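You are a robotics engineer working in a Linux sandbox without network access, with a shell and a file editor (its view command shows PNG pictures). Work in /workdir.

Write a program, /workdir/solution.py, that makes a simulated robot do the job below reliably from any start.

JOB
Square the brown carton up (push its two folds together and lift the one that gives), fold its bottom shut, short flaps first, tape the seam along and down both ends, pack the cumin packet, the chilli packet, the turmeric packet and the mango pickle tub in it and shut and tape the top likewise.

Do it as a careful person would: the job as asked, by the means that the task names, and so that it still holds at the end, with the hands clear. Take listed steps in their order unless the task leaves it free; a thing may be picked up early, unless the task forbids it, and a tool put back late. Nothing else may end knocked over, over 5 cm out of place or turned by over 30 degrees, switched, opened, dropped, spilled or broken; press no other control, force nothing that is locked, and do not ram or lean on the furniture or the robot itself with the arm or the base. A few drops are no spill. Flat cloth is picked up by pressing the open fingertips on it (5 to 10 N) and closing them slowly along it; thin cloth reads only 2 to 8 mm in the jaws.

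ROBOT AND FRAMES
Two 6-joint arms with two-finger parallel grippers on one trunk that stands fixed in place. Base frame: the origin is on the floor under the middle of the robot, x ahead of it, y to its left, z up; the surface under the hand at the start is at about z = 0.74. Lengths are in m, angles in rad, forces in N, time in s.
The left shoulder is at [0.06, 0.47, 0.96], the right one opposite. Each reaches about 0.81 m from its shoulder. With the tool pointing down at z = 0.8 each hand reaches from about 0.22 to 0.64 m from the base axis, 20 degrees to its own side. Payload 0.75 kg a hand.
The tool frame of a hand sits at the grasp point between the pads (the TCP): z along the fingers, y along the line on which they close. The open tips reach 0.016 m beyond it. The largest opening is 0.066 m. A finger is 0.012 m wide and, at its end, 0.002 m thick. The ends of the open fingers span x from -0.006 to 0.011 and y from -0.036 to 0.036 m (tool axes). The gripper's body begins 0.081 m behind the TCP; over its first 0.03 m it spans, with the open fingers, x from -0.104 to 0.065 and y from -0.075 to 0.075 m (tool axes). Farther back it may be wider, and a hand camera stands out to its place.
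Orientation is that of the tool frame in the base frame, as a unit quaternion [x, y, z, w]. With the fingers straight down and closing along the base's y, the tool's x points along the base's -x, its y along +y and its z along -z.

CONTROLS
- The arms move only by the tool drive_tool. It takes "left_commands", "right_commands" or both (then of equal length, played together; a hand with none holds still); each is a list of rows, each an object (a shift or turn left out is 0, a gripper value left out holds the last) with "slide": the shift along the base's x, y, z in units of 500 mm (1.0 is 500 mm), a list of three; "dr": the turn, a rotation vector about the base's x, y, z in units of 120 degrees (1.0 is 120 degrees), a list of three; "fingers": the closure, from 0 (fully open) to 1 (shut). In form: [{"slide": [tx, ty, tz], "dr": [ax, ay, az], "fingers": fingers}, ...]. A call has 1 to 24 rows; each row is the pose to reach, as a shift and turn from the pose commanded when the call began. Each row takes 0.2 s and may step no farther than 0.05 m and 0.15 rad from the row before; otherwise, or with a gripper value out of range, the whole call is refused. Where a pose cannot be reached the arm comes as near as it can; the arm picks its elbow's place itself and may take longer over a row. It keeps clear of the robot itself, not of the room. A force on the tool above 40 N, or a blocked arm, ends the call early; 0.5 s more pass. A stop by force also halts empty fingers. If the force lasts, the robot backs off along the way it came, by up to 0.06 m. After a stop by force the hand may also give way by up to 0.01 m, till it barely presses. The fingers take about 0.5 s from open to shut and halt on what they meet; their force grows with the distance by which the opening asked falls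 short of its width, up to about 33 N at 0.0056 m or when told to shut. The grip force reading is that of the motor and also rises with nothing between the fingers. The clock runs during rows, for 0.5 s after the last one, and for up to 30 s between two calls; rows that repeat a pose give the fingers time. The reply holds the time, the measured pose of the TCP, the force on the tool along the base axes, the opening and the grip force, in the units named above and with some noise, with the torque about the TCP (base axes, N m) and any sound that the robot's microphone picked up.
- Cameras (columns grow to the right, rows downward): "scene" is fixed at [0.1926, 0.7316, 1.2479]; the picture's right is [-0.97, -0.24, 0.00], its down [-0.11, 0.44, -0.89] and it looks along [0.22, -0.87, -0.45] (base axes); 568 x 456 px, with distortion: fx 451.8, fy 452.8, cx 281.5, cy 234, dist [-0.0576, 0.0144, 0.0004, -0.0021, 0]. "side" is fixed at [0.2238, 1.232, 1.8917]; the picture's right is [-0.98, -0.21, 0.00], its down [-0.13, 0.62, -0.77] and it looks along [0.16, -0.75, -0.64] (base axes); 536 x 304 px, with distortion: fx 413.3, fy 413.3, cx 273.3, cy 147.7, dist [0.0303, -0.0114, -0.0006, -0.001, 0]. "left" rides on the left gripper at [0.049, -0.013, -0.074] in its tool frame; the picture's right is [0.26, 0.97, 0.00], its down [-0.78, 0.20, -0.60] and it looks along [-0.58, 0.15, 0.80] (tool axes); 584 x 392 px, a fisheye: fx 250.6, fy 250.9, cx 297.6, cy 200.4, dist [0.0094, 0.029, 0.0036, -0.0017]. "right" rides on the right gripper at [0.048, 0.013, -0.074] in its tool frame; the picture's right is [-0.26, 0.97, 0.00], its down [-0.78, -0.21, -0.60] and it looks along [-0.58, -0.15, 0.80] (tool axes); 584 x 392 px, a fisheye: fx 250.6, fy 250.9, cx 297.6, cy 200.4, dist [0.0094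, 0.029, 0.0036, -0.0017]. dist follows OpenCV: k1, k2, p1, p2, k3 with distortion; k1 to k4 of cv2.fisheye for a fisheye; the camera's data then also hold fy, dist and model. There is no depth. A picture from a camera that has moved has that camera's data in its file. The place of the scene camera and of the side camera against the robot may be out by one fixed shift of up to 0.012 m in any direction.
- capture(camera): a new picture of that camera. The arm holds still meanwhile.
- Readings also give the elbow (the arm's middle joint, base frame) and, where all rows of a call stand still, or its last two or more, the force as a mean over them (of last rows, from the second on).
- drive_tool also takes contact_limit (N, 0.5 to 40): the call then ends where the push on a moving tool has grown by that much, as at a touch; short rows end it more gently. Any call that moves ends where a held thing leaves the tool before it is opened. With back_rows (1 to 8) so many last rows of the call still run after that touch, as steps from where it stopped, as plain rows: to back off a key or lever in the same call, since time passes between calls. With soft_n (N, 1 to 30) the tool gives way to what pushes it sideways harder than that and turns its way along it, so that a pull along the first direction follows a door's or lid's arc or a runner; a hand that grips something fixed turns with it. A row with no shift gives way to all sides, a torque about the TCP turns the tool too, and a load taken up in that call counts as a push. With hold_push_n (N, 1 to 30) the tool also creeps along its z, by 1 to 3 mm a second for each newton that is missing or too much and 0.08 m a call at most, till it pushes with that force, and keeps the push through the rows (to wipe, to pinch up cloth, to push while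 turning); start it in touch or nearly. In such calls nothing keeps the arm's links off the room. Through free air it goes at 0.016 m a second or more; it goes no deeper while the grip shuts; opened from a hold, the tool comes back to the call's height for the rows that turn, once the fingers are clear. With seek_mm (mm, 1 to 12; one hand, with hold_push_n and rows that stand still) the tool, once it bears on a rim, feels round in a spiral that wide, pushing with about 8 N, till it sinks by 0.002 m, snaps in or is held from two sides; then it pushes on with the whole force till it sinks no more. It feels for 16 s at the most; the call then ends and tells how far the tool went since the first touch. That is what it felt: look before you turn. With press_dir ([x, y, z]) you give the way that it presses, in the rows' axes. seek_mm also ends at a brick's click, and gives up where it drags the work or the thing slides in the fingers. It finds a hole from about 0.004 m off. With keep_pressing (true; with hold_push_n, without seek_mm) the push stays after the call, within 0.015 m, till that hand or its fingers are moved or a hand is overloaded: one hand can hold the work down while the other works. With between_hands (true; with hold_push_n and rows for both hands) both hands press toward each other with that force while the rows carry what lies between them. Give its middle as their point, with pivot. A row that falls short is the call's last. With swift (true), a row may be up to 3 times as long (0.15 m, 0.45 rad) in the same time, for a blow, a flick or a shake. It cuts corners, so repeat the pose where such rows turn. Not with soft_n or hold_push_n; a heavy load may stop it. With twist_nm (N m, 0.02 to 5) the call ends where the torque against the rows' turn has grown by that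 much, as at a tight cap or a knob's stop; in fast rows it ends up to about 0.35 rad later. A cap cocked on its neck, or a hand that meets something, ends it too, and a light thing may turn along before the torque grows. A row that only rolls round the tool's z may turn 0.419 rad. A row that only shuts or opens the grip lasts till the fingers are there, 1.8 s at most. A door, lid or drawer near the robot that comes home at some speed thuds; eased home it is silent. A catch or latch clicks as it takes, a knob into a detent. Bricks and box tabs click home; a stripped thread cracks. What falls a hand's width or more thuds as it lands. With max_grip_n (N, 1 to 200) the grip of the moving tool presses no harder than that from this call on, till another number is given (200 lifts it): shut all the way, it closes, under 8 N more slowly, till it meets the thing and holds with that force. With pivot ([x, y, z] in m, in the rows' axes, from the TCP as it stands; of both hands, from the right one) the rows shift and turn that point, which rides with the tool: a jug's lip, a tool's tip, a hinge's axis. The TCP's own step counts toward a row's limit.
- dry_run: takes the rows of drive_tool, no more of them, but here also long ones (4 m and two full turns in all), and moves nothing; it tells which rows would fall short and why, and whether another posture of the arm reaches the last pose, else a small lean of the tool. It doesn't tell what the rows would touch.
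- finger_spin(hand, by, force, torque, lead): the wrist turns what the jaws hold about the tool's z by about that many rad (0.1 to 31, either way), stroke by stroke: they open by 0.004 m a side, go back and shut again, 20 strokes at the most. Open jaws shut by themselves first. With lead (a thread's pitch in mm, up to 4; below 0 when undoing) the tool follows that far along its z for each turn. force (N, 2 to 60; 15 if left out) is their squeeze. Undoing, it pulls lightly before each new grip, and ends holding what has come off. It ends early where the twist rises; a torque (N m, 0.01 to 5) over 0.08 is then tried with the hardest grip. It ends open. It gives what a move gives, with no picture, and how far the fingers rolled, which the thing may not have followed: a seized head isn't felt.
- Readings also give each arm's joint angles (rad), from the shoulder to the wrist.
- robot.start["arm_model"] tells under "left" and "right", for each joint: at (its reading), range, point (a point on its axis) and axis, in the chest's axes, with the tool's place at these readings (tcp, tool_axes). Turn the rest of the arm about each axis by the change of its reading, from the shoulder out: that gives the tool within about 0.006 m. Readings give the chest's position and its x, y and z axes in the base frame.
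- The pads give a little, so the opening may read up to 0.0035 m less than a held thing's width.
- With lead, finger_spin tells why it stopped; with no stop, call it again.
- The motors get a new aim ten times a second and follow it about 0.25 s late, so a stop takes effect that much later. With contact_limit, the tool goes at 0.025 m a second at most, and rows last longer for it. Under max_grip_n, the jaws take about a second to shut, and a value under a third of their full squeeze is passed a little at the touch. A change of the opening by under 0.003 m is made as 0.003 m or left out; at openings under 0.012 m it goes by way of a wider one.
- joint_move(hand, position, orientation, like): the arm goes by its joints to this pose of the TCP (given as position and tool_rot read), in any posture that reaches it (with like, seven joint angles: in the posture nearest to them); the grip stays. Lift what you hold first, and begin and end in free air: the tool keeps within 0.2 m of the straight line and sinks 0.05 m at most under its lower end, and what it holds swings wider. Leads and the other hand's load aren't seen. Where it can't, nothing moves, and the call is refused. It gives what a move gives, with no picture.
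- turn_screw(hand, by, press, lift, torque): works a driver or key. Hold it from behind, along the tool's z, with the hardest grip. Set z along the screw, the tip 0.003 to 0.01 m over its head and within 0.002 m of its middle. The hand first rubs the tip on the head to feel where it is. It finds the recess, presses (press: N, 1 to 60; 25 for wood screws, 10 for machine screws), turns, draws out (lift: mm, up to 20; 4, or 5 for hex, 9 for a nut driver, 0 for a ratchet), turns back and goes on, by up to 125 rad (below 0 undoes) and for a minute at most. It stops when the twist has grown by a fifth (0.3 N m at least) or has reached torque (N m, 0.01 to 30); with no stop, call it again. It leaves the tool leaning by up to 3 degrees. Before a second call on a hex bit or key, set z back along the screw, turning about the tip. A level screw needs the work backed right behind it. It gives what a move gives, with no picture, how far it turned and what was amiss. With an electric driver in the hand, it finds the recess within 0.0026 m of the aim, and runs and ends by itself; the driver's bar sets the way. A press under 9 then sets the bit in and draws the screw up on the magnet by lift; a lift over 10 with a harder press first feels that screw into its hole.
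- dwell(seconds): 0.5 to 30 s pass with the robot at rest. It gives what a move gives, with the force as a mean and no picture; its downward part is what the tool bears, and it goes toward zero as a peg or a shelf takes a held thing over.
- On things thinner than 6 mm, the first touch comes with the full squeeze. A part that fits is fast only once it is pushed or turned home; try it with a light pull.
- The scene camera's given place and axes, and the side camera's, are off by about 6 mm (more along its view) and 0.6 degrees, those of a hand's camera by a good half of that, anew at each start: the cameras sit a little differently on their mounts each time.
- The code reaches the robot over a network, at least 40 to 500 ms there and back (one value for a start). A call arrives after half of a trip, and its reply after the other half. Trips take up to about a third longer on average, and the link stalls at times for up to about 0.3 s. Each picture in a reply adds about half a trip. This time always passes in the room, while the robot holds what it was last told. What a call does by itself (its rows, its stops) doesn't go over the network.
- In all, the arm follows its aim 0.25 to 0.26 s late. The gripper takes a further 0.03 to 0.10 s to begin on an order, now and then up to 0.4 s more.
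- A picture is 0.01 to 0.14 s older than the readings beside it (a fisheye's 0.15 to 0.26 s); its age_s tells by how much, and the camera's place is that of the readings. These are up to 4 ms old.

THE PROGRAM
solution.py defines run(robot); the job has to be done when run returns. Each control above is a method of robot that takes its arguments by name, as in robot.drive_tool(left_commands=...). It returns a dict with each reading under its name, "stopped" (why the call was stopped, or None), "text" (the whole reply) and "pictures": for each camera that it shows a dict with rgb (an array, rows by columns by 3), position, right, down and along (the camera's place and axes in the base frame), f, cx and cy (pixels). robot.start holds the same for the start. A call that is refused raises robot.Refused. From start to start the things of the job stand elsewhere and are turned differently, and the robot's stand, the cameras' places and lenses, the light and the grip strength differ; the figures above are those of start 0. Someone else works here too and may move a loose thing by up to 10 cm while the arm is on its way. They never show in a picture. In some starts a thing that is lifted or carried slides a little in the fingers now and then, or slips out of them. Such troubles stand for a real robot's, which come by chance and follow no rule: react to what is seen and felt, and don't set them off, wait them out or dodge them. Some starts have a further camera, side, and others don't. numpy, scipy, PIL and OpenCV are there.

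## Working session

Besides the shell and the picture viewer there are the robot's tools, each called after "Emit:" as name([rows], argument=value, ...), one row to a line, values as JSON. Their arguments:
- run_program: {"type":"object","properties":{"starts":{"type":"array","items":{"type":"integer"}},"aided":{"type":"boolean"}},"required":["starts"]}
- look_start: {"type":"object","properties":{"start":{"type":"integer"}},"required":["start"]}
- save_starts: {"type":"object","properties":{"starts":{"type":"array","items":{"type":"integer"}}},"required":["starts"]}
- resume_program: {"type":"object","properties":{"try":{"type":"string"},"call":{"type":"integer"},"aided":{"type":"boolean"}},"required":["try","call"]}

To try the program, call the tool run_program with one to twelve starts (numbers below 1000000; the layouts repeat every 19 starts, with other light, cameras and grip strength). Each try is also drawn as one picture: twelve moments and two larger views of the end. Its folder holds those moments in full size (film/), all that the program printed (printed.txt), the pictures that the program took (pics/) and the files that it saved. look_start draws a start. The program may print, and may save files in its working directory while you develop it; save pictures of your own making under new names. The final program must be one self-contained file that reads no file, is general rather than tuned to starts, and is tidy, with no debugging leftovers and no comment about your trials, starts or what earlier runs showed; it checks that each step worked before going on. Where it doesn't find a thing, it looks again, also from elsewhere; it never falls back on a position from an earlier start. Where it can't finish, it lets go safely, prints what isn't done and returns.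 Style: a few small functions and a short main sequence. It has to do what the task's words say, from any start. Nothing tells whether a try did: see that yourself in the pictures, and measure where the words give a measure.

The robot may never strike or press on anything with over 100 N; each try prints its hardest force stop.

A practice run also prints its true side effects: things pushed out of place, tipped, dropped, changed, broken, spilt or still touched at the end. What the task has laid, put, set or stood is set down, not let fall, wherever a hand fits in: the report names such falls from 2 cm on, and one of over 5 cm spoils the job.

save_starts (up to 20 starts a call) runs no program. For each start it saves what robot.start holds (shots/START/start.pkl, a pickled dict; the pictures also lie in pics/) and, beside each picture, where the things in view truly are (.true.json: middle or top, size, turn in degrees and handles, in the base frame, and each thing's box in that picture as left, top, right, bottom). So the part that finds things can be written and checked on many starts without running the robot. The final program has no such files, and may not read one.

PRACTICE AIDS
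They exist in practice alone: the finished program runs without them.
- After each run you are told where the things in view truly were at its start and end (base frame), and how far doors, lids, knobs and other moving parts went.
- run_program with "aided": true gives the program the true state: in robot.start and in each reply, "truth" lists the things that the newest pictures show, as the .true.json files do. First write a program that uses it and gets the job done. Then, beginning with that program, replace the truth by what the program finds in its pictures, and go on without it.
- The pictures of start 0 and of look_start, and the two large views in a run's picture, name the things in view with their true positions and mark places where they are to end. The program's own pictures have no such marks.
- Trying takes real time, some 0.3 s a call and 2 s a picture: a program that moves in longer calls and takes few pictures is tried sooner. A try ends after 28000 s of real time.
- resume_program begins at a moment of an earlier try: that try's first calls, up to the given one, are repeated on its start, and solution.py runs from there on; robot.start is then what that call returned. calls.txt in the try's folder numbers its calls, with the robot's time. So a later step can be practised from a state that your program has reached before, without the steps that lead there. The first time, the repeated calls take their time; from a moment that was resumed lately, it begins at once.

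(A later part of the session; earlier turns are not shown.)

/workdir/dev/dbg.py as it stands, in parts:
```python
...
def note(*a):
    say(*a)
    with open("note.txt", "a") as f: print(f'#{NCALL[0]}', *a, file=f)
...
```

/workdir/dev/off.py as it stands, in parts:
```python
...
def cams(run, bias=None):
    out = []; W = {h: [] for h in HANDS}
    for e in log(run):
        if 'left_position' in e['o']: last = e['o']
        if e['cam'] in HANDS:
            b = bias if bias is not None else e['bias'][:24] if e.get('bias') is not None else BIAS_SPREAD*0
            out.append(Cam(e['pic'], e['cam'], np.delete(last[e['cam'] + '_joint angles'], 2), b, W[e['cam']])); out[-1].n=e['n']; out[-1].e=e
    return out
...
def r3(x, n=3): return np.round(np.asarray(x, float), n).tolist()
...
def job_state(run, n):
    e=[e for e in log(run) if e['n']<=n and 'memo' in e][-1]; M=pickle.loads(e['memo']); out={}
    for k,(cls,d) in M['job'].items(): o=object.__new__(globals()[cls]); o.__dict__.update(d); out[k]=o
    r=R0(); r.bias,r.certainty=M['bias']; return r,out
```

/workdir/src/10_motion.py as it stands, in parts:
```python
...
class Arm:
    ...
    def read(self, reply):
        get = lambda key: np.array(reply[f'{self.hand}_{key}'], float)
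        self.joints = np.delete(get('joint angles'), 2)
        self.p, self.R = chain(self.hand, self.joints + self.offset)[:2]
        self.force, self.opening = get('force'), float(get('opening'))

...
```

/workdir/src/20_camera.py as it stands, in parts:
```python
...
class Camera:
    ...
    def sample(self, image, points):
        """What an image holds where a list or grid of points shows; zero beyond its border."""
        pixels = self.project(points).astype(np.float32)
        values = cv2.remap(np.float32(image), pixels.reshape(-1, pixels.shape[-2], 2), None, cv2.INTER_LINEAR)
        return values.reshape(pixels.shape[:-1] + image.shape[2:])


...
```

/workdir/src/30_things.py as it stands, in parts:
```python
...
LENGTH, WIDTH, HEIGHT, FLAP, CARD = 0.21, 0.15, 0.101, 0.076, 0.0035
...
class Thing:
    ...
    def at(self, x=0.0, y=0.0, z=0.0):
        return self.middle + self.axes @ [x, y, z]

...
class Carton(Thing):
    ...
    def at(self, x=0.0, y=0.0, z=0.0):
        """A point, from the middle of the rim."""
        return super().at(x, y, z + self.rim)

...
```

```bash
cd /workdir; cat src/80_job.py; for f in mk.sh l.sh dev/dbg.py dev/full.py dev/aid.py dev/x3.py dev/off.py dev/tp.py; do echo "#### $f"; cat $f; done
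```

```text
# ---------------------------------------------------------------- the job

def ensure(rig, what, step, done, carton=None):
    """Repeats a step till it is seen to be done, with a fresh look at the carton after each try."""
    for _ in range(3):
        try:
            step()
        except Stopped as why:
            print(f'{what}: {why}')
            withdraw(rig)
        if carton:
            locate(rig, carton)
        if done():
            return
    raise Failed(f'could not {what}')


class Job:
    """The steps of the job. Places on the table are reckoned from where the tape gun lay."""

    def __init__(self, rig):
        self.rig, self.flat, self.gun = rig, LyingCarton(), Gun()
        self.box = self.home = None

    def place(self, x, left_of_gun, y=0.0):
        """A place on the table at x and y, or farther left to keep its distance from the gun."""
        return np.array([x, max(self.home.middle[1] + left_of_gun, y), TABLE])

    def square(self):
        rig, flat = self.rig, self.flat
        calibrate(rig, flat)
        locate(rig, self.gun)
        self.home = copy(self.gun)
        goal = self.place(0.335, 0.355)

        def lies_ready():
            return np.linalg.norm(flat.middle - goal) < 0.015 and abs(flat.yaw) < 3.5

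        def open_up():
            if not lies_ready():
                ensure(rig, 'slide the flat carton', lambda: slide_flat(rig, flat, goal), lies_ready, flat)
            square_up(rig, flat)

        ensure(rig, 'square the carton up', open_up, lambda: abs(flat.corner - 90) < 12, flat)
        self.box = Carton(goal, 90, upright=False)

        def stands():
            if not search(rig, self.box):
                return True
            locate(rig, flat)

        ensure(rig, 'stand the carton up', lambda: stand_up(rig, flat), stands)

    def bring(self, goal, yaw, near=0.02, straight=7):
        """Slides the standing carton by a long flap till it is near a place and a heading."""
        box = self.box

        def there():
            return np.linalg.norm(box.middle - goal) < near and abs(box.yaw - yaw) < straight

        if not there():
            ensure(self.rig, 'move the carton', lambda: swing(self.rig, box, goal, (yaw - box.yaw + 135) % 180 - 135), there, box)

    def shut(self, pincher, start, end, yaw):
        rig, box = self.rig, self.box
        self.bring(start, 90, 0.04, 12)
        ensure(rig, 'fold the short flaps', lambda: fold_short_flaps(rig, box), lambda: min(box.flaps[1::2]) > 55, box)
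        ensure(rig, 'fold the first long flap', lambda: fold_far_flap(rig, box, pincher), lambda: box.flaps[0] > 25, box)
        self.bring(end, yaw, 0.018, 5)
        ensure(rig, 'fold the long flaps', lambda: fold_long_flaps(rig, box), lambda: min(box.flaps) > 35, box)

    def tape(self, rest):
        rig, box = self.rig, self.box
        ensure(rig, 'tape the seam', lambda: tape_seam(rig, box, self.gun, rest), lambda: box.taped and is_taped(rig, box), box)

    def shut_bottom(self):
        self.shut('right', self.place(0.325, 0.35), self.place(0.32, 0.21, -0.005), -20)

    def tape_bottom(self):
        aside = copy(self.home)
        aside.middle = aside.middle - Y * 0.03
        self.tape(aside)

    def turn_over(self):
        """The carton has the same outline either way up, but only its bottom is taped."""
        rig, box = self.rig, self.box
        ensure(rig, 'turn the carton over', lambda: turn_over(rig, box, self.place(0.335, 0.3)), lambda: not is_taped(rig, box), box)
        self.box = Carton(box.middle, box.yaw, upright=True)

    def pack(self):
        rig, box = self.rig, self.box
        goods = [Packet('cumin packet'), Packet('chilli packet'), Packet('turmeric packet'), Tub('mango pickle tub')]
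        for k, spot in enumerate(((0.02, 0.044), (-0.02, 0.044), (0, 0.045), (0, -0.054))):
            self.bring(np.array([0.305, 0, TABLE]), 90, 0.025, 8)
            thing, rest = goods[k], goods[k + 1:]
            ensure(rig, f'pack the {thing.name}', lambda: pack(rig, box, thing, rest, self.gun, spot), lambda: is_packed(rig, box, thing), box)

    def shut_top(self):
        self.shut('left', np.array([0.305, 0, TABLE]), self.place(0.385, 0.21), -25)

    def tape_top(self):
        self.tape(self.home)


STEPS = {'square the carton up': Job.square, 'fold the bottom shut': Job.shut_bottom, 'tape the bottom': Job.tape_bottom,
         'turn the carton over': Job.turn_over, 'pack the goods': Job.pack, 'fold the top shut': Job.shut_top, 'tape the top': Job.tape_top}


def run(robot):
    rig = Rig(robot)
    job, todo = Job(rig), list(STEPS)
    try:
        while todo:
            STEPS[todo[0]](job)
            todo.pop(0)
        park(rig, *HANDS)
    except (Failed, robot.Refused) as why:
        print(f'Stopped: {why}. Not done: {", ".join(todo)}.')
        withdraw(rig)
#### mk.sh
#!/bin/bash
# mk.sh [-r RUN CALL]... files...
cd /workdir; RES="RESUMES = {}"
while [ "$1" = "-r" ]; do RES="$RES
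$(python3 - "$2" "$3" <<'PY'
import sys,pickle,base64,glob
n=int(sys.argv[2]); L=pickle.load(open(f'runs/{sys.argv[1]}/log.pkl','rb'))
e=[e for e in L if e['n']<=n and 'state' in e][-1]; t=[x['o']['time_s'] for x in L if x['n']<=n and 'time_s' in x['o']][-1]
print(f"RESUMES[{t}] = ({n}, {base64.b64encode(pickle.dumps((e['state'],e['memo'],e['TRUTH'])))!r})")
PY
)"; shift 3; done
{ cat src/[0-8]*.py dev/dbg.py dev/aid.py "$@"; echo "$RES"; } > solution.py; python3 -m py_compile solution.py; date
#### l.sh
#!/bin/bash
# l.sh [run] [n] : compact log
cd /workdir; date; for r in $(ls -d runs/${1:-$(ls runs | tail -1 | cut -c1-3)}*); do echo $r; cat $r/note.txt 2>/dev/null; [ "${2:-40}" != 0 ] && tail -n ${2:-40} $r/say.txt | sed -E 's/([LR]) \[[^]]*\]/\1/g; s/; the commanded pose is now the measured one//' | cut -c1-220; done; true
#### dev/dbg.py
# ---- development logging (never part of the final program)
import pickle, traceback, sys, base64
def say(*a):
    with open('say.txt', 'a') as f: print(*a, file=f)
def note(*a):
    say(*a)
    with open("note.txt", "a") as f: print(f'#{NCALL[0]}', *a, file=f)
def r3(x, n=3): return np.round(np.asarray(x, float), n).tolist()
def ri(x): return str(np.int32(np.round(x)).tolist()).replace(' ', '')
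RIG = []; JOB = []; LOG = []; TRUTH = {}; NCALL = [0]; MEMO = {}
def _note(o):
    for t in o.get('truth') or []: TRUTH[t['name'].replace('brown carton ', '')] = dict(t, n=NCALL[0])
def flaps(): return ' '.join(f"{''.join(w[0] for w in k.split()[:2])}={v['now']:.0f}" for k, v in sorted(TRUTH.items()) if 'now' in v and v['n'] >= NCALL[0] - 1 and abs(v['now']) > 3.5 and abs(v['now'] - 90) > 3.5 and k not in ('back wall', 'right wall'))
def tline():
    c = TRUTH.get('brown carton')
    return f"C{ri(np.array(c['centre']) * 1000)} {c['yaw']:.0f} {c.get('tilt')} " + flaps() if c else ''
class Spy:
    def __init__(s, robot): s.r = robot; s.start = robot.start; s.Refused = robot.Refused; _note(robot.start)
    def __getattr__(s, name):
        def call(**kw):
            o = getattr(s.r, name)(**kw); NCALL[0] += 1; _note(o)
            LOG.append(dict(n=NCALL[0], name=name, kw=kw, o={k: v for k, v in o.items() if k not in ('pictures', 'truth')}, pic=(o.get('pictures') or {}).get(kw.get('camera')), cam=kw.get('camera'), bias=RIG[0].bias, TRUTH=dict(TRUTH)))
            return o
        return call
_follow = Rig.follow
def _logged(s, paths, fingers={}, free=True, **options):
    aims = {h: v[-1] for h, v in paths.items()}; n0 = len(s.heard); fr = sys._getframe(1)
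    while fr.f_code.co_name in ('move', 'go', 'travel', 'roll', 'f2'): fr = fr.f_back
    try: _follow(s, paths, fingers, free, **options)
    finally:
        line = f"#{NCALL[0]} {s.reply['time_s']:.0f}s {fr.f_code.co_name}"
        for h, (p, R, *_) in aims.items():
            a = s.arm[h]; line += f" {h[0].upper()}{ri(p * 1000)} e{ri((a.p - p) * 1000)} {np.degrees(np.linalg.norm(rotvec(a.R @ R.T))):.0f}d F{ri(a.force)} o{a.opening*1000:.0f}"
        _state(s); say(line, tline(), s.heard[n0:], s.reply['stopped'] or '')
        if s.heard[n0:] or s.reply['stopped']: note(fr.f_code.co_name, s.heard[n0:], s.reply['stopped'] or '')
Rig.follow = _logged
def _state(rig):
    if not LOG: return
    LOG[-1]['state'] = {h: dict(a.__dict__) for h, a in rig.arm.items()}; MEMO['bias'] = rig.bias, rig.certainty; MEMO['whites'] = rig.whites
    MEMO['job'] = {k: (type(v).__name__, v.__dict__) for k, v in JOB[0].__dict__.items() if isinstance(v, Thing)}
    LOG[-1]['memo'] = pickle.dumps(MEMO)
def true_pose(th):
    get = lambda k: TRUTH[k] if k in TRUTH and TRUTH[k]['n'] >= NCALL[0] - 1 else None
    if isinstance(th, LyingCarton):
        t = get('brown carton'); return t and [*t['centre'][:2], t['yaw'] + 90]
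    if isinstance(th, Carton):
        f, b, t = get('brown carton'), get('back wall'), get('inside')
        if f and b: return [*(np.array(f['centre']) + b['centre'])[:2] / 2, f['yaw']]
        return t and [*t['top'][:2], t['yaw']]
    t = get('blue tape gun' if th.name == 'tape gun' else th.name)
    return t and [*t['centre'][:2], t['yaw'] + 90 * ('packet' in th.name)]
SC = []; _rough, _fit, _rec = rough_pose, fit, recognise
def rough_pose(*a): o = _rough(*a); SC.append(o[0]); return o
def fit(*a, **k):
    o = _fit(*a, **k); SC.append(o[1])
    if k.get('learn'): note('calibrated', r3(o[0]), r3(o[1], 2), *[ri(RIG[0].bias[BIAS[h]] * np.repeat([1000, 57.3, 57.3, 57.3], 3)) for h in HANDS])
    return o
def recognise(rig, th, cams, **k):
    SC.clear(); m0, y0 = th.middle, th.yaw; ok = _rec(rig, th, cams, **k); t = true_pose(th); _state(rig)
    note(th.name.split()[0], 'ok' if ok else 'NOT FOUND', r3(SC, 2), ri([*th.middle[:2] * 1000, th.yaw]), 'vs expected', ri([*(th.middle - m0)[:2] * 1000, (th.yaw - y0 + 90) % 180 - 90]),
         'err ' + ri([*(th.middle[:2] - t[:2]) * 1000, (th.yaw - t[2] + 90) % 180 - 90]) if t else '', ri(th.flaps) if hasattr(th, 'flaps') else '', ri(th.corner) if hasattr(th, 'corner') else '', flaps() if th.name == 'carton' else '')
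    return ok
def _wrap(name):
    f = globals()[name]
    def g(*a, **k): o = f(*a, **k); note(name, o); return o
    globals()[name] = g
for _n in ('is_packed', 'is_taped', 'plan_grasp'): _wrap(_n)
def steps(job, first=0, last=99):
    for k, (name, step) in enumerate(STEPS.items()):
        if first <= k <= last: note('=====', k, name, f"{job.rig.reply['time_s']:.0f}s"); step(job); dump()
    if last == 99: park(job.rig, *HANDS); note('===== END', f"{job.rig.reply['time_s']:.0f}s")
def dump(): pickle.dump(LOG, open('log.pkl', 'wb'))
def run(robot):
    RESUME = RESUMES and robot.start.get('time_s', 1) > 0 and RESUMES[min(RESUMES, key=lambda t: abs(t - robot.start['time_s']))]
    if RESUME: NCALL[0] = RESUME[0]
    rig = Rig(Spy(robot)); RIG.append(rig); job = Job(rig); JOB.append(job)
    if RESUME:
        st, memo, truth = pickle.loads(base64.b64decode(RESUME[1]))
        MEMO.update(pickle.loads(memo))
        for k, v in truth.items(): TRUTH.setdefault(k, v)
        for h, d in st.items(): rig.arm[h].__dict__.update(d)
        rig.bias, rig.certainty = MEMO['bias']; rig.whites = MEMO.get('whites', rig.whites)
        for k, (cls, d) in MEMO['job'].items(): o = object.__new__(globals()[cls]); o.__dict__.update(d); setattr(job, k, o)
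        if 'left_position' in robot.start: rig.take(robot.start)
    try: trial(job)
    except Exception as e: note('EXC', repr(e), [f.name for f in traceback.extract_tb(e.__traceback__)][2:]); print(repr(e))
    dump()
#### dev/full.py
def trial(job): steps(job)
#### dev/aid.py
def true_roller(T, R):
    t = T['blue tape gun']; c, h = np.array(t['centre']), np.array(t['handles'][0])
    d = unit(c - h); gy = -unit(R[:, 1] - d * (d @ R[:, 1])); gz = np.cross(d, gy)
    G = turn(gz, -np.degrees(np.arctan2(0.017, 0.094))) @ np.column_stack([d, gy, gz])
    return c + G @ ROLLER, G
def true_seat(T, arm):
    p, G = true_roller(T, arm.R); g = (arm.R @ HOLD.T).T @ G; G = arm.R @ HOLD.T @ turn(Y, np.degrees(np.arctan2(-g[2, 0], g[0, 0])))
    s = ROLLER + G.T @ (arm.p - p) - GRIP
    return np.degrees(np.arctan2(-g[2, 0], g[0, 0])), s[0], s[2]
#### dev/x3.py
_sight = sight_gun
def sight_gun(rig, gun):
    SC.clear(); ok = _sight(rig, gun); _state(rig); t = ''
    if TRUTH.get('blue tape gun', {}).get('n', -1) >= NCALL[0] - 1:
        d, a, b = true_seat(TRUTH, rig.arm['right']); tip = gun.hold.T @ (ROLLER - gun.grip) - (turn(Y, -d) @ HOLD).T @ (ROLLER - GRIP - [a, 0, b])
        t = f"true {ri([d, a * 1000, b * 1000])} roller err {ri(gun.hold @ tip * 1000)}"
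    note('SIGHT', r3(max(SC), 2), 'seen', ri([np.degrees(rotvec(HOLD @ gun.hold.T)[1]), *(gun.grip - GRIP)[::2] * 1000]), t)
    return ok
def trial(job): steps(job)
#### dev/off.py
import sys, glob, json, pickle, os
from PIL import Image
for _f in sorted(glob.glob('/workdir/src/[0-8]*.py')): exec(compile(open(_f).read(),_f,'exec'))
def Cam(pic, hand='left', joints=np.zeros(6), bias=BIAS_SPREAD*0, whites=None):
    pic=dict(pic); pic.setdefault('fy',pic['f'])
    c=Camera(pic,hand,joints,bias,[] if whites is None else whites); c.rgb=pic['rgb']; return c
class R0:
    def __init__(s): s.bias, s.certainty = np.zeros(24), np.diag(BIAS_SPREAD ** -2.0)
    def calibrate(s, b, c): s.bias, s.certainty = b, c
def cams(run, bias=None):
    out = []; W = {h: [] for h in HANDS}
    for e in log(run):
        if 'left_position' in e['o']: last = e['o']
        if e['cam'] in HANDS:
            b = bias if bias is not None else e['bias'][:24] if e.get('bias') is not None else BIAS_SPREAD*0
            out.append(Cam(e['pic'], e['cam'], np.delete(last[e['cam'] + '_joint angles'], 2), b, W[e['cam']])); out[-1].n=e['n']; out[-1].e=e
    return out
def startcams(s):
    S=pickle.load(open(f'/workdir/shots/{s}/start.pkl','rb')); return [Cam(S['pictures'][h],h,np.delete(S[h+'_joint angles'],2)) for h in HANDS]
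def overlay(cam, B, scale=0.7, ol=None, gain=1.3):
    im=draw(cam,[],scale,gain=gain)
    if ol is not None:
        for a in ol.points: cv2.circle(im,tuple(np.int32(a*scale)),0,(0,255,255),-1)
    i,sp,n=silhouette(B,cam.p)
    for a in cam.project(np.einsum('nij,nj->ni',B[i],sp)): cv2.circle(im,tuple(np.int32(np.clip(a*scale,-999,999))),1,(255,0,255),-1)
    return im
def all_things(): return [Packet(n+' packet') for n in ('cumin','chilli','turmeric')]+[Tub('mango pickle tub'),Gun()]
def true_pose(T,th):
    if isinstance(th,LyingCarton): o,y=flat_truth(T); return np.array([*o[:2],y])
    t=T.get('blue tape gun' if th.name=='tape gun' else th.name)
    if t is None: return np.zeros(3)
    return np.array([*t['centre'][:2],t['yaw']+90*('packet' in th.name)])
def perr(th,tp):
    d=(th.yaw-tp[2]+90)%180-90 if 'gun' not in th.name else (th.yaw-tp[2]+180)%360-180
    return f"{(th.middle[0]-tp[0])*1000:.0f},{(th.middle[1]-tp[1])*1000:.0f},{d*('tub' not in th.name):.1f}"
np.set_printoptions(linewidth=200,suppress=True,precision=4)
def r3(x, n=3): return np.round(np.asarray(x, float), n).tolist()
def loadpic(path):
    d = json.load(open(path.replace('.png', '.json'))); d['rgb'] = np.array(Image.open(path).convert('RGB')); return d
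def draw(cam, segs, scale=1.5, col=(255, 0, 255), img=None, gain=1.0):
    if img is None:
        img = cv2.resize(np.clip(cam.rgb * gain, 0, 255).astype(np.uint8), None, fx=scale, fy=scale, interpolation=cv2.INTER_CUBIC)
    for a, b in segs:
        P = np.linspace(a, b, 16); uv = (cam.project(P) + 0.5) * scale - 0.5
        if np.abs(uv).max() < 1e4: cv2.polylines(img, [np.round(uv * 16).astype(np.int32)], False, col, 1, cv2.LINE_AA, 4)
    return img
def sheet(imgs, out, cols=3):
    H = max(i.shape[0] for i in imgs); W = max(i.shape[1] for i in imgs); rows = (len(imgs) + cols - 1) // cols
    m = np.zeros((H * rows, W * cols, 3), np.uint8)
    for k, i in enumerate(imgs): m[(k // cols) * H:(k // cols) * H + i.shape[0], (k % cols) * W:(k % cols) * W + i.shape[1]] = i
    Image.fromarray(m).save(out)
def loop(P): return [(P[i], P[(i + 1) % len(P)]) for i in range(len(P))]
def lastrun(): return sorted(glob.glob('/workdir/runs/*'))[-1]
def rectify(cam, o, ex, ey, xr, yr, res=0.0004, gain=1.0, grid=0.02):
    xs = np.arange(xr[0], xr[1], res); ys = np.arange(yr[0], yr[1], res)
    X = np.asarray(o) + xs[None, :, None] * np.asarray(ex) + ys[:, None, None] * np.asarray(ey)
    uv = cam.project(X).astype(np.float32)
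    im = cv2.remap(np.clip(cam.rgb * gain, 0, 255).astype(np.uint8), uv[..., 0], uv[..., 1], cv2.INTER_CUBIC)
    if grid:
        ov = im.copy()
        for g in np.arange(np.ceil(xr[0] / grid), xr[1] / grid):
            i = int(round((g * grid - xr[0]) / res)); cv2.line(ov, (i, 0), (i, len(ys)), (255, 0, 0), 1)
        for g in np.arange(np.ceil(yr[0] / grid), yr[1] / grid):
            i = int(round((g * grid - yr[0]) / res)); cv2.line(ov, (0, i), (len(xs), i), (255, 0, 0), 1)
        im = cv2.addWeighted(im, 0.7, ov, 0.3, 0)
        for g in np.arange(np.ceil(xr[0] / grid), xr[1] / grid):
            cv2.putText(im, f'{g*grid*1000:.0f}', (int((g * grid - xr[0]) / res) + 1, 10), 0, 0.35, (255, 255, 0), 1)
        for g in np.arange(np.ceil(yr[0] / grid), yr[1] / grid):
            cv2.putText(im, f'{g*grid*1000:.0f}', (1, int((g * grid - yr[0]) / res) - 1), 0, 0.35, (255, 255, 0), 1)
    return im
def plot(series, w=260, h=200, title='', rng=None):
    im = np.full((h, w, 3), 255, np.uint8); A = np.vstack([np.c_[x, y] for x, y in series])
    lo, hi = (A.min(0), A.max(0)) if rng is None else (np.array(rng[0]), np.array(rng[1]))
    T = lambda P: ((P - lo) / (hi - lo + 1e-9) * [w - 20, -(h - 30)] + [10, h - 10]).astype(np.int32)
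    cv2.line(im, tuple(T(np.array([lo[0], 0]))), tuple(T(np.array([hi[0], 0]))), (200, 200, 200))
    for (x, y), c in zip(series, [(255, 0, 0), (0, 150, 0), (0, 0, 255), (200, 120, 0), (150, 0, 150), (0, 150, 150)] * 5):
        P = T(np.c_[x, y]); cv2.polylines(im, [P], False, c, 1, cv2.LINE_AA)
        for p in P: cv2.circle(im, tuple(p), 1, c, -1)
    cv2.putText(im, f'{title} y {lo[1]:.3g}..{hi[1]:.3g}', (2, 12), 0, 0.4, (0, 0, 0), 1)
    return im

def log(run=None): return pickle.load(open((run or lastrun())+'/log.pkl','rb'))
def shots(run=None, out='/workdir/tmp/a.png', cols=3, scale=0.9, sel=None, cams=None, gain=1.4):
    P=[e for e in log(run) if e['cam'] and (cams is None or e['cam'] in cams)]
    if sel is not None: P=[P[i] for i in sel] if not isinstance(sel,slice) else P[sel]
    ims=[]
    for e in P:
        im=draw(Cam(e['pic']),[],scale,gain=gain); cv2.putText(im,f"#{e['n']} {e['cam']}",(4,14),0,0.5,(255,255,0),1); ims.append(im)
    sheet(ims,out,cols)
def truth(s):
    T = {}
    for f in glob.glob(f'/workdir/shots/{s}/pics/*.true.json'): T.update({t['name'].replace('brown carton ', ''): t for t in json.load(open(f))['things']})
    return T
def flat_truth(T):
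    t = T['inside']
    yaw = t['yaw'] + 90
    return np.array(t['top']) * [1, 1, 0] + turn(Z, yaw) @ X * 0.0447, yaw
def replay(run, a=0, b=9999, both=False):
    for e in log(run if '/' in run else glob.glob(f'/workdir/runs/{run}*')[0]):
        if a <= e['n'] <= b and 'state' in e:
            s = f"#{e['n']}"
            for h, d in e['state'].items():
                if both or h + '_commands' in e['kw']: s += f" {h[0].upper()} {r3(d['aim'][0])} e{np.int32(np.round((d['p'] - d['aim'][0]) * 1000)).tolist()} F{np.int32(d['force']).tolist()} o{d['opening'] * 1000:.0f}"
            T = e.get('TRUTH', {}); c = T.get('brown carton')
            if c: s += f" C{c['centre']} {c['yaw']:.0f} {c.get('tilt')}"
            s += ' ' + ' '.join(f"{''.join(w[0] for w in k.split()[:2])}={v['now']:.0f}" for k, v in sorted(T.items()) if 'now' in v and v['n'] == e['n'] and abs(v['now']) > 3.5 and abs(v['now'] - 90) > 3)
            print(s.replace(', ', ','), e['o']['stopped'] or '')

def job_state(run, n):
    e=[e for e in log(run) if e['n']<=n and 'memo' in e][-1]; M=pickle.loads(e['memo']); out={}
    for k,(cls,d) in M['job'].items(): o=object.__new__(globals()[cls]); o.__dict__.update(d); out[k]=o
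    r=R0(); r.bias,r.certainty=M['bias']; return r,out
#### dev/tp.py
# tp.py RUN... : the taping passes: commanded / measured / true roller (along, up), true lean, opening, sounds
exec(open('/workdir/dev/off.py').read()); exec(open('/workdir/dev/aid.py').read())
for run in sorted(sum([glob.glob(f'/workdir/runs/{a}*') for a in sys.argv[1:] if a[0] == '0'], [])):
    print(run.split('/')[-1]); out = []; pend = ''
    for e in log(run):
        pend += e['o'].get('text', '').partition('heard:')[2].split('\n')[0].replace('rip', 'r').replace('snap', 'SNAP').replace(',', '').replace(' ', '')
        if 'state' not in e: continue
        snd, pend = pend, ''
        if 'right_commands' not in e['kw']: continue
        a = e['state']['right']
        if a['weight'] < 3:
            if out: print(' '.join(out)); out = []
            continue
        box = object.__new__(Carton); box.__dict__.update(pickle.loads(e['memo'])['job']['box'][1]); E = LENGTH / 2 + CARD + ROLLER_RADIUS
        def loc(p):
            l = box.axes.T @ (p - box.at(z=0.003 + ROLLER_RADIUS)); return np.array([abs(l[0]) - E, l[2], l[1]]) * 1000
        c, m = loc(a['aim'][0] + a['aim'][1] @ a['tip']), loc(a['p'] + a['R'] @ a['tip'])
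        if abs(c[2]) > 35 or c[1] > 30 and not snd: continue
        s = f"#{e['n']}({c[0]:.0f},{c[1]:.0f})m({m[0]:.0f},{m[1]:.0f},{m[2]:.0f})"; T = e['TRUTH']
        if 'blue tape gun' in T and T['blue tape gun']['n'] >= e['n'] - 0 and 'back wall' in T:
            f, b = T['brown carton'], T['back wall']; cc = (np.array(f['centre']) + b['centre']) / 2
            p, G = true_roller(T, a['R']); l = turn(Z, f['yaw']).T @ (p - cc); g = box.axes.T @ G
            s += f"t({(abs(l[0]) - E) * 1000:.0f},{(l[2] - HEIGHT / 2 - 0.014) * 1000:.0f},{l[1] * 1000:.0f})l{np.degrees(np.arctan2(g[0, 0], -g[2, 0])):.0f}c{((cc - box.middle) @ box.axes[:, 0]) * 1000:.0f}"
        out.append(s + f"o{a['opening'] * 1000 - 20:.0f}" + snd)
    if out: print(' '.join(out))
```

```bash
cd /workdir; cat dev/tints.py | head -40; ls runs | tail -12; grep -h is_taped runs/061*/note.txt | head -50 | tr '\n' ';'
```

```text
exec(open('/workdir/dev/off.py').read())
D={}
for run in sorted(glob.glob('/workdir/runs/06[01]_*')):
    names={int(l.split()[0][1:]): l.split()[2] for l in open(run + '/say.txt') if l[0] == '#'}
    for c in cams(run):
        T=c.e['TRUTH']; who=names.get(c.n-1) or names.get(c.n-2)
        if who!='pick': continue
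        for th in all_things()[:3]:
            t=T.get(th.name)
            if not t or t['n']!=c.n or t['centre'][0]<0.47: continue
            tp=true_pose(T,th); th.moved(tp[:2],tp[2])
            if np.linalg.norm(th.middle-c.p)>0.2: continue
            for ax,s in ((0,1),(0,-1),(1,1),(1,-1),(2,1)):
                n=th.axes[:,ax]*s; mid=th.at(z=0.018)+n*PACKET[ax]/2
                cosv=unit(c.p-mid)@n
                if cosv<0.3: continue
                o=[k for k in range(3) if k!=ax]
                P=np.array([mid+th.axes[:,o[0]]*a*PACKET[o[0]]+th.axes[:,o[1]]*b*PACKET[o[1]] for a in np.linspace(-.3,.3,7) for b in np.linspace(-.25,.25,5)])
                v=c.sample(np.dstack([c.tint,c.light]),P); v=v[v[:,2]>40]
                if len(v)>20: D.setdefault(th.name,[]).append(np.median(v,0))
for k,v in D.items():
    v=np.array(v); key=1 if 'chilli' not in k else 1; v=v[np.argsort(np.abs(v[:,1]))]
    print(k,len(v)); print(np.round(v[:10,:2],2).tolist(), 'median',np.median(v,0))
060_start16
060_start2
060_start6
060_start8
061_start105
061_start106
061_start107
061_start109
061_start110
061_start112
061_start115
061_start13
#184 is_taped True;#202 is_taped False;#475 is_taped False;#526 is_taped False;#184 is_taped True;#202 is_taped False;#595 is_taped False;#191 is_taped True;#209 is_taped False;#478 is_taped False;#528 is_taped False;#578 is_taped False;#184 is_taped True;#202 is_taped False;#453 is_taped False;#503 is_taped False;#556 is_taped False;#181 is_taped True;#199 is_taped False;#486 is_taped False;#534 is_taped False;#182 is_taped True;#200 is_taped False;#186 is_taped False;#234 is_taped True;#252 is_taped False;
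```

```bash
cd /workdir; cat > dev/contr.py <<'E'
exec(open('/workdir/dev/off.py').read())
for run in sorted(glob.glob('/workdir/runs/061_*')):
    C={c.n:c for c in cams(run)}
    for l in open(run+'/note.txt'):
        if 'is_taped' not in l: continue
        n=int(l.split()[0][1:]); box=job_state(run,n)[1]['box']; wall=LENGTH/2+CARD
        def con(c,al,up):
            w=lambda *ys: np.median(c.sample(c.tint,[box.at(al,y,up+d) for y in np.linspace(*ys,5) for d in (-0.002,0,0.002)])[:,0])
            return w(-0.008,0.008)-(w(-0.06,-0.045)+w(0.045,0.06))/2
        L,R=C[n-1],C[n]
        print(run[-8:],n,l.split()[-1][0],'up' if box.upright else 'dn','near',r3([con(L,-wall,u) for u in (-0.012,-0.022,-0.032,-0.045)],2),'far',r3([con(R,wall,u) for u in (-0.012,-0.022,-0.032,-0.045)],2),
          'seam',r3([max(con(c,a,0.004) for c in (L,R)) for a in np.linspace(-.09,.09,7)],1))
E
python3 dev/contr.py
```

```text
start106 184 T dn near [0.73, 0.78, 0.79, 0.73] far [0.36, 0.34, 0.29, 0.26] seam [0.7, 0.8, 0.8, 0.8, 0.8, 0.9, 0.9]
start106 202 F dn near [-0.01, 0.0, 0.02, 0.01] far [0.3, 0.3, 0.33, 0.27] seam [0.3, 0.1, 0.0, 0.0, 0.0, 0.0, -0.0]
start106 475 F up near [0.08, 0.05, 0.04, 0.03] far [0.28, 0.24, 0.23, 0.19] seam [0.7, 0.7, 0.7, 0.8, 0.8, 0.8, 0.8]
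start106 526 F up near [0.09, 0.05, 0.05, 0.03] far [0.25, 0.25, 0.2, 0.17] seam [0.7, 0.7, 0.7, 0.8, 0.8, 0.8, 0.8]
start107 184 T dn near [0.72, 0.72, 0.69, 0.74] far [0.38, 0.32, 0.28, 0.23] seam [0.7, 0.7, 0.8, 0.8, 0.9, 0.8, 0.8]
start107 202 F dn near [-0.0, -0.02, -0.02, 0.01] far [0.27, 0.28, 0.27, 0.21] seam [0.2, 0.0, -0.0, 0.0, 0.0, 0.0, 0.0]
start107 595 F up near [0.12, 0.05, 0.04, 0.02] far [0.17, 0.16, 0.16, 0.16] seam [0.7, 0.8, 0.8, 0.8, 0.9, 0.8, 0.8]
start109 191 T dn near [0.7, 0.71, 0.7, 0.63] far [0.39, 0.37, 0.31, 0.26] seam [0.6, 0.7, 0.7, 0.8, 0.8, 0.8, 0.8]
start109 209 F dn near [0.01, 0.01, 0.01, 0.01] far [0.11, 0.23, 0.25, 0.29] seam [0.2, 0.1, 0.0, 0.0, 0.0, 0.1, -0.0]
start109 478 F up near [0.14, 0.08, 0.06, 0.07] far [0.23, 0.19, 0.19, 0.17] seam [0.6, 0.7, 0.7, 0.8, 0.8, 0.8, 0.8]
start109 528 F up near [0.1, 0.05, 0.04, 0.04] far [0.22, 0.19, 0.17, 0.15] seam [0.6, 0.7, 0.7, 0.8, 0.8, 0.8, 0.8]
start109 578 F up near [0.12, 0.06, 0.05, 0.04] far [0.19, 0.18, 0.17, 0.17] seam [0.6, 0.7, 0.7, 0.8, 0.8, 0.8, 0.8]
start110 184 T dn near [0.77, 0.72, 0.73, 0.66] far [0.42, 0.39, 0.34, 0.28] seam [0.8, 0.8, 0.9, 0.9, 0.9, 0.9, 0.9]
start110 202 F dn near [-0.0, 0.0, -0.0, 0.01] far [0.18, 0.18, 0.19, 0.2] seam [0.3, 0.1, 0.1, 0.1, 0.0, 0.0, -0.0]
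start110 453 F up near [0.11, 0.06, 0.05, 0.05] far [0.2, 0.16, 0.14, 0.15] seam [0.7, 0.7, 0.8, 0.8, 0.9, 0.9, 0.8]
start110 503 F up near [0.08, 0.05, 0.04, 0.05] far [0.18, 0.16, 0.13, 0.1] seam [0.8, 0.8, 0.8, 0.8, 0.9, 0.9, 0.8]
start110 556 F up near [0.08, 0.05, 0.02, 0.04] far [0.14, 0.13, 0.12, 0.08] seam [0.8, 0.8, 0.8, 0.8, 0.9, 0.9, 0.9]
start112 181 T dn near [0.5, 0.55, 0.5, 0.47] far [0.47, 0.43, 0.39, 0.33] seam [0.6, 0.7, 0.7, 0.8, 0.8, 0.9, 0.8]
start112 199 F dn near [0.01, 0.01, 0.01, 0.04] far [0.22, 0.28, 0.27, 0.29] seam [0.3, 0.1, 0.0, 0.0, 0.0, 0.1, -0.0]
start112 486 F up near [0.1, -0.0, -0.02, -0.02] far [0.11, 0.1, 0.08, 0.06] seam [0.6, 0.7, 0.8, 0.8, 0.8, 0.8, 0.8]
start112 534 F up near [0.18, 0.03, 0.01, -0.01] far [0.16, 0.13, 0.12, 0.11] seam [0.6, 0.7, 0.7, 0.7, 0.8, 0.8, 0.8]
start115 182 T dn near [0.59, 0.69, 0.72, 0.66] far [0.52, 0.45, 0.38, 0.31] seam [0.6, 0.7, 0.7, 0.8, 0.9, 0.8, 0.8]
start115 200 F dn near [-0.02, -0.0, -0.0, 0.01] far [-0.32, -0.25, -0.14, 0.06] seam [0.2, 0.1, 0.0, 0.0, 0.0, 0.1, -0.0]
_start13 186 F dn near [0.71, 0.52, 0.11, 0.0] far [0.41, 0.37, 0.33, 0.28] seam [0.7, 0.7, 0.8, 0.8, 0.9, 0.9, 0.8]
_start13 234 T dn near [0.78, 0.57, 0.12, 0.0] far [0.39, 0.36, 0.3, 0.27] seam [0.8, 0.8, 0.8, 0.8, 0.9, 0.9, 0.9]
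_start13 252 F dn near [-0.01, -0.0, -0.0, 0.01] far [0.01, -0.01, -0.01, -0.04] seam [0.1, 0.1, -0.0, 0.0, 0.0, 0.0, 0.1]
```

```bash
cd /workdir; sed -i "s/'seam',r3(\[max.*/'seamL',r3([con(L,a,0.004) for a in np.linspace(-.09,.09,5)],1),'R',r3([con(R,a,0.004) for a in np.linspace(-.09,.09,5)],1), r3(L.p-box.at(),2))/" dev/contr.py; python3 dev/contr.py | sed -E 's/near.*seamL/L/' | awk 'NR%2==1'; python3 dev/tp.py 061_start13 | cut -c1-1500
```

```text
start106 184 T dn L [0.7, 0.8, 0.8, 0.9, 0.9] R [-0.3, -0.4, 0.7, 0.8, 0.3] [-0.16, 0.19, 0.3]
start106 475 F up L [0.7, 0.7, 0.8, 0.8, 0.8] R [-0.4, -0.3, 0.8, 0.7, 0.3] [-0.14, 0.21, 0.31]
start107 184 T dn L [0.7, 0.8, 0.8, 0.9, 0.8] R [-0.4, -0.1, 0.7, 0.7, 0.3] [-0.16, 0.2, 0.31]
start107 595 F up L [0.7, 0.8, 0.8, 0.9, 0.8] R [-0.2, 0.7, 0.8, 0.6, 0.3] [-0.15, 0.21, 0.31]
start109 209 F dn L [-0.0, 0.0, 0.0, 0.0, -0.0] R [0.2, 0.1, -0.1, -0.2, -0.1] [-0.22, 0.13, 0.3]
start109 528 F up L [0.6, 0.7, 0.8, 0.9, 0.8] R [-0.3, 0.6, 0.8, 0.7, 0.3] [-0.15, 0.21, 0.31]
start110 184 T dn L [0.8, 0.8, 0.9, 0.9, 0.9] R [-0.4, -0.4, 0.7, 0.7, 0.4] [-0.16, 0.2, 0.3]
start110 453 F up L [0.7, 0.8, 0.8, 0.8, 0.8] R [-0.2, 0.6, 0.7, 0.6, 0.2] [-0.15, 0.21, 0.31]
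start110 556 F up L [0.8, 0.8, 0.8, 0.9, 0.9] R [-0.1, 0.7, 0.7, 0.4, 0.2] [-0.16, 0.2, 0.31]
start112 199 F dn L [0.0, 0.0, 0.0, 0.0, -0.0] R [0.3, 0.1, -0.1, -0.2, -0.2] [-0.22, 0.13, 0.3]
start112 534 F up L [0.6, 0.7, 0.7, 0.8, 0.8] R [0.6, 0.7, 0.5, 0.5, 0.4] [-0.16, 0.2, 0.3]
start115 200 F dn L [0.0, 0.0, 0.0, 0.0, -0.0] R [0.2, 0.1, -0.1, -0.1, -0.1] [-0.22, 0.13, 0.3]
_start13 234 T dn L [0.8, 0.8, 0.8, 0.9, 0.9] R [-0.5, -0.1, 0.7, 0.7, 0.2] [-0.16, 0.2, 0.31]
061_start13
#150(20,25)m(19,29,1)t(20,31,-22)l1c-2o2 #152(18,-69)m(19,-71,-21)t(20,-71,-0)l-8c-2o2 #154(12,-65)m(13,-68,-20)t(13,-67,-3)l-8c-2o2 #155(-3,-11)m(-23,-2,-10)t(-3,-7,-12)l-2c-2o3 #156(18,-69)m(17,-67,-19)t(18,-69,-1)l-7c-2o2rSNAP #158(12,-65)m(13,-68,-19)t(14,-70,-2)l-7c-2o2 #159(-3,-11)m(-29,-3,-10)t(-0,-13,-10)l0c-2o4rr #160(-18,-1)m(-29,6,-15)t(-29,2,-11)l-6c-2o2 #161(-75,-3)m(-69,5,-17)t(-68,0,-3)l4c-2o2rr #167(-3,2)m(1,-6,-21)t(-2,-9,3)l56c-2o2rrrrr #168(8,-15)m(9,-14,-19)t(7,-16,0)l61c-2o2 #169(1,-54)m(-5,-53,-19)t(2,-69,-1)l60c-2o3r #170(30,-49)m(32,-46,-18)t(46,-59,-3)l33c-1o4SNAP
#202(20,25)m(16,27,1)t(17,27,-14)l0c-1o2 #204(18,-68)m(21,-66,-10)t(21,-67,-0)l-8c-1o2 #206(12,-64)m(13,-72,-10)t(14,-74,-3)l-8c-1o2 #207(-3,-10)m(-28,2,2)t(-7,-6,-16)l-2c-1o4rr #208(-18,-0)m(-31,6,-4)t(-32,2,-13)l-6c-1o2 #209(-75,-2)m(-73,4,-8)t(-73,0,-5)l3c-1o2rr #215(-4,1)m(1,-7,-12)t(-0,-9,-3)l55c-1o2rrrr #216(7,-16)m(9,-14,-10)t(7,-15,-4)l61c-1o2 #217(-0,-55)m(-7,-53,-11)t(2,-69,0)l60c-1o3r #218(29,-50)m(32,-46,-10)t(48,-57,-5)l33c-1o4SNAP
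```

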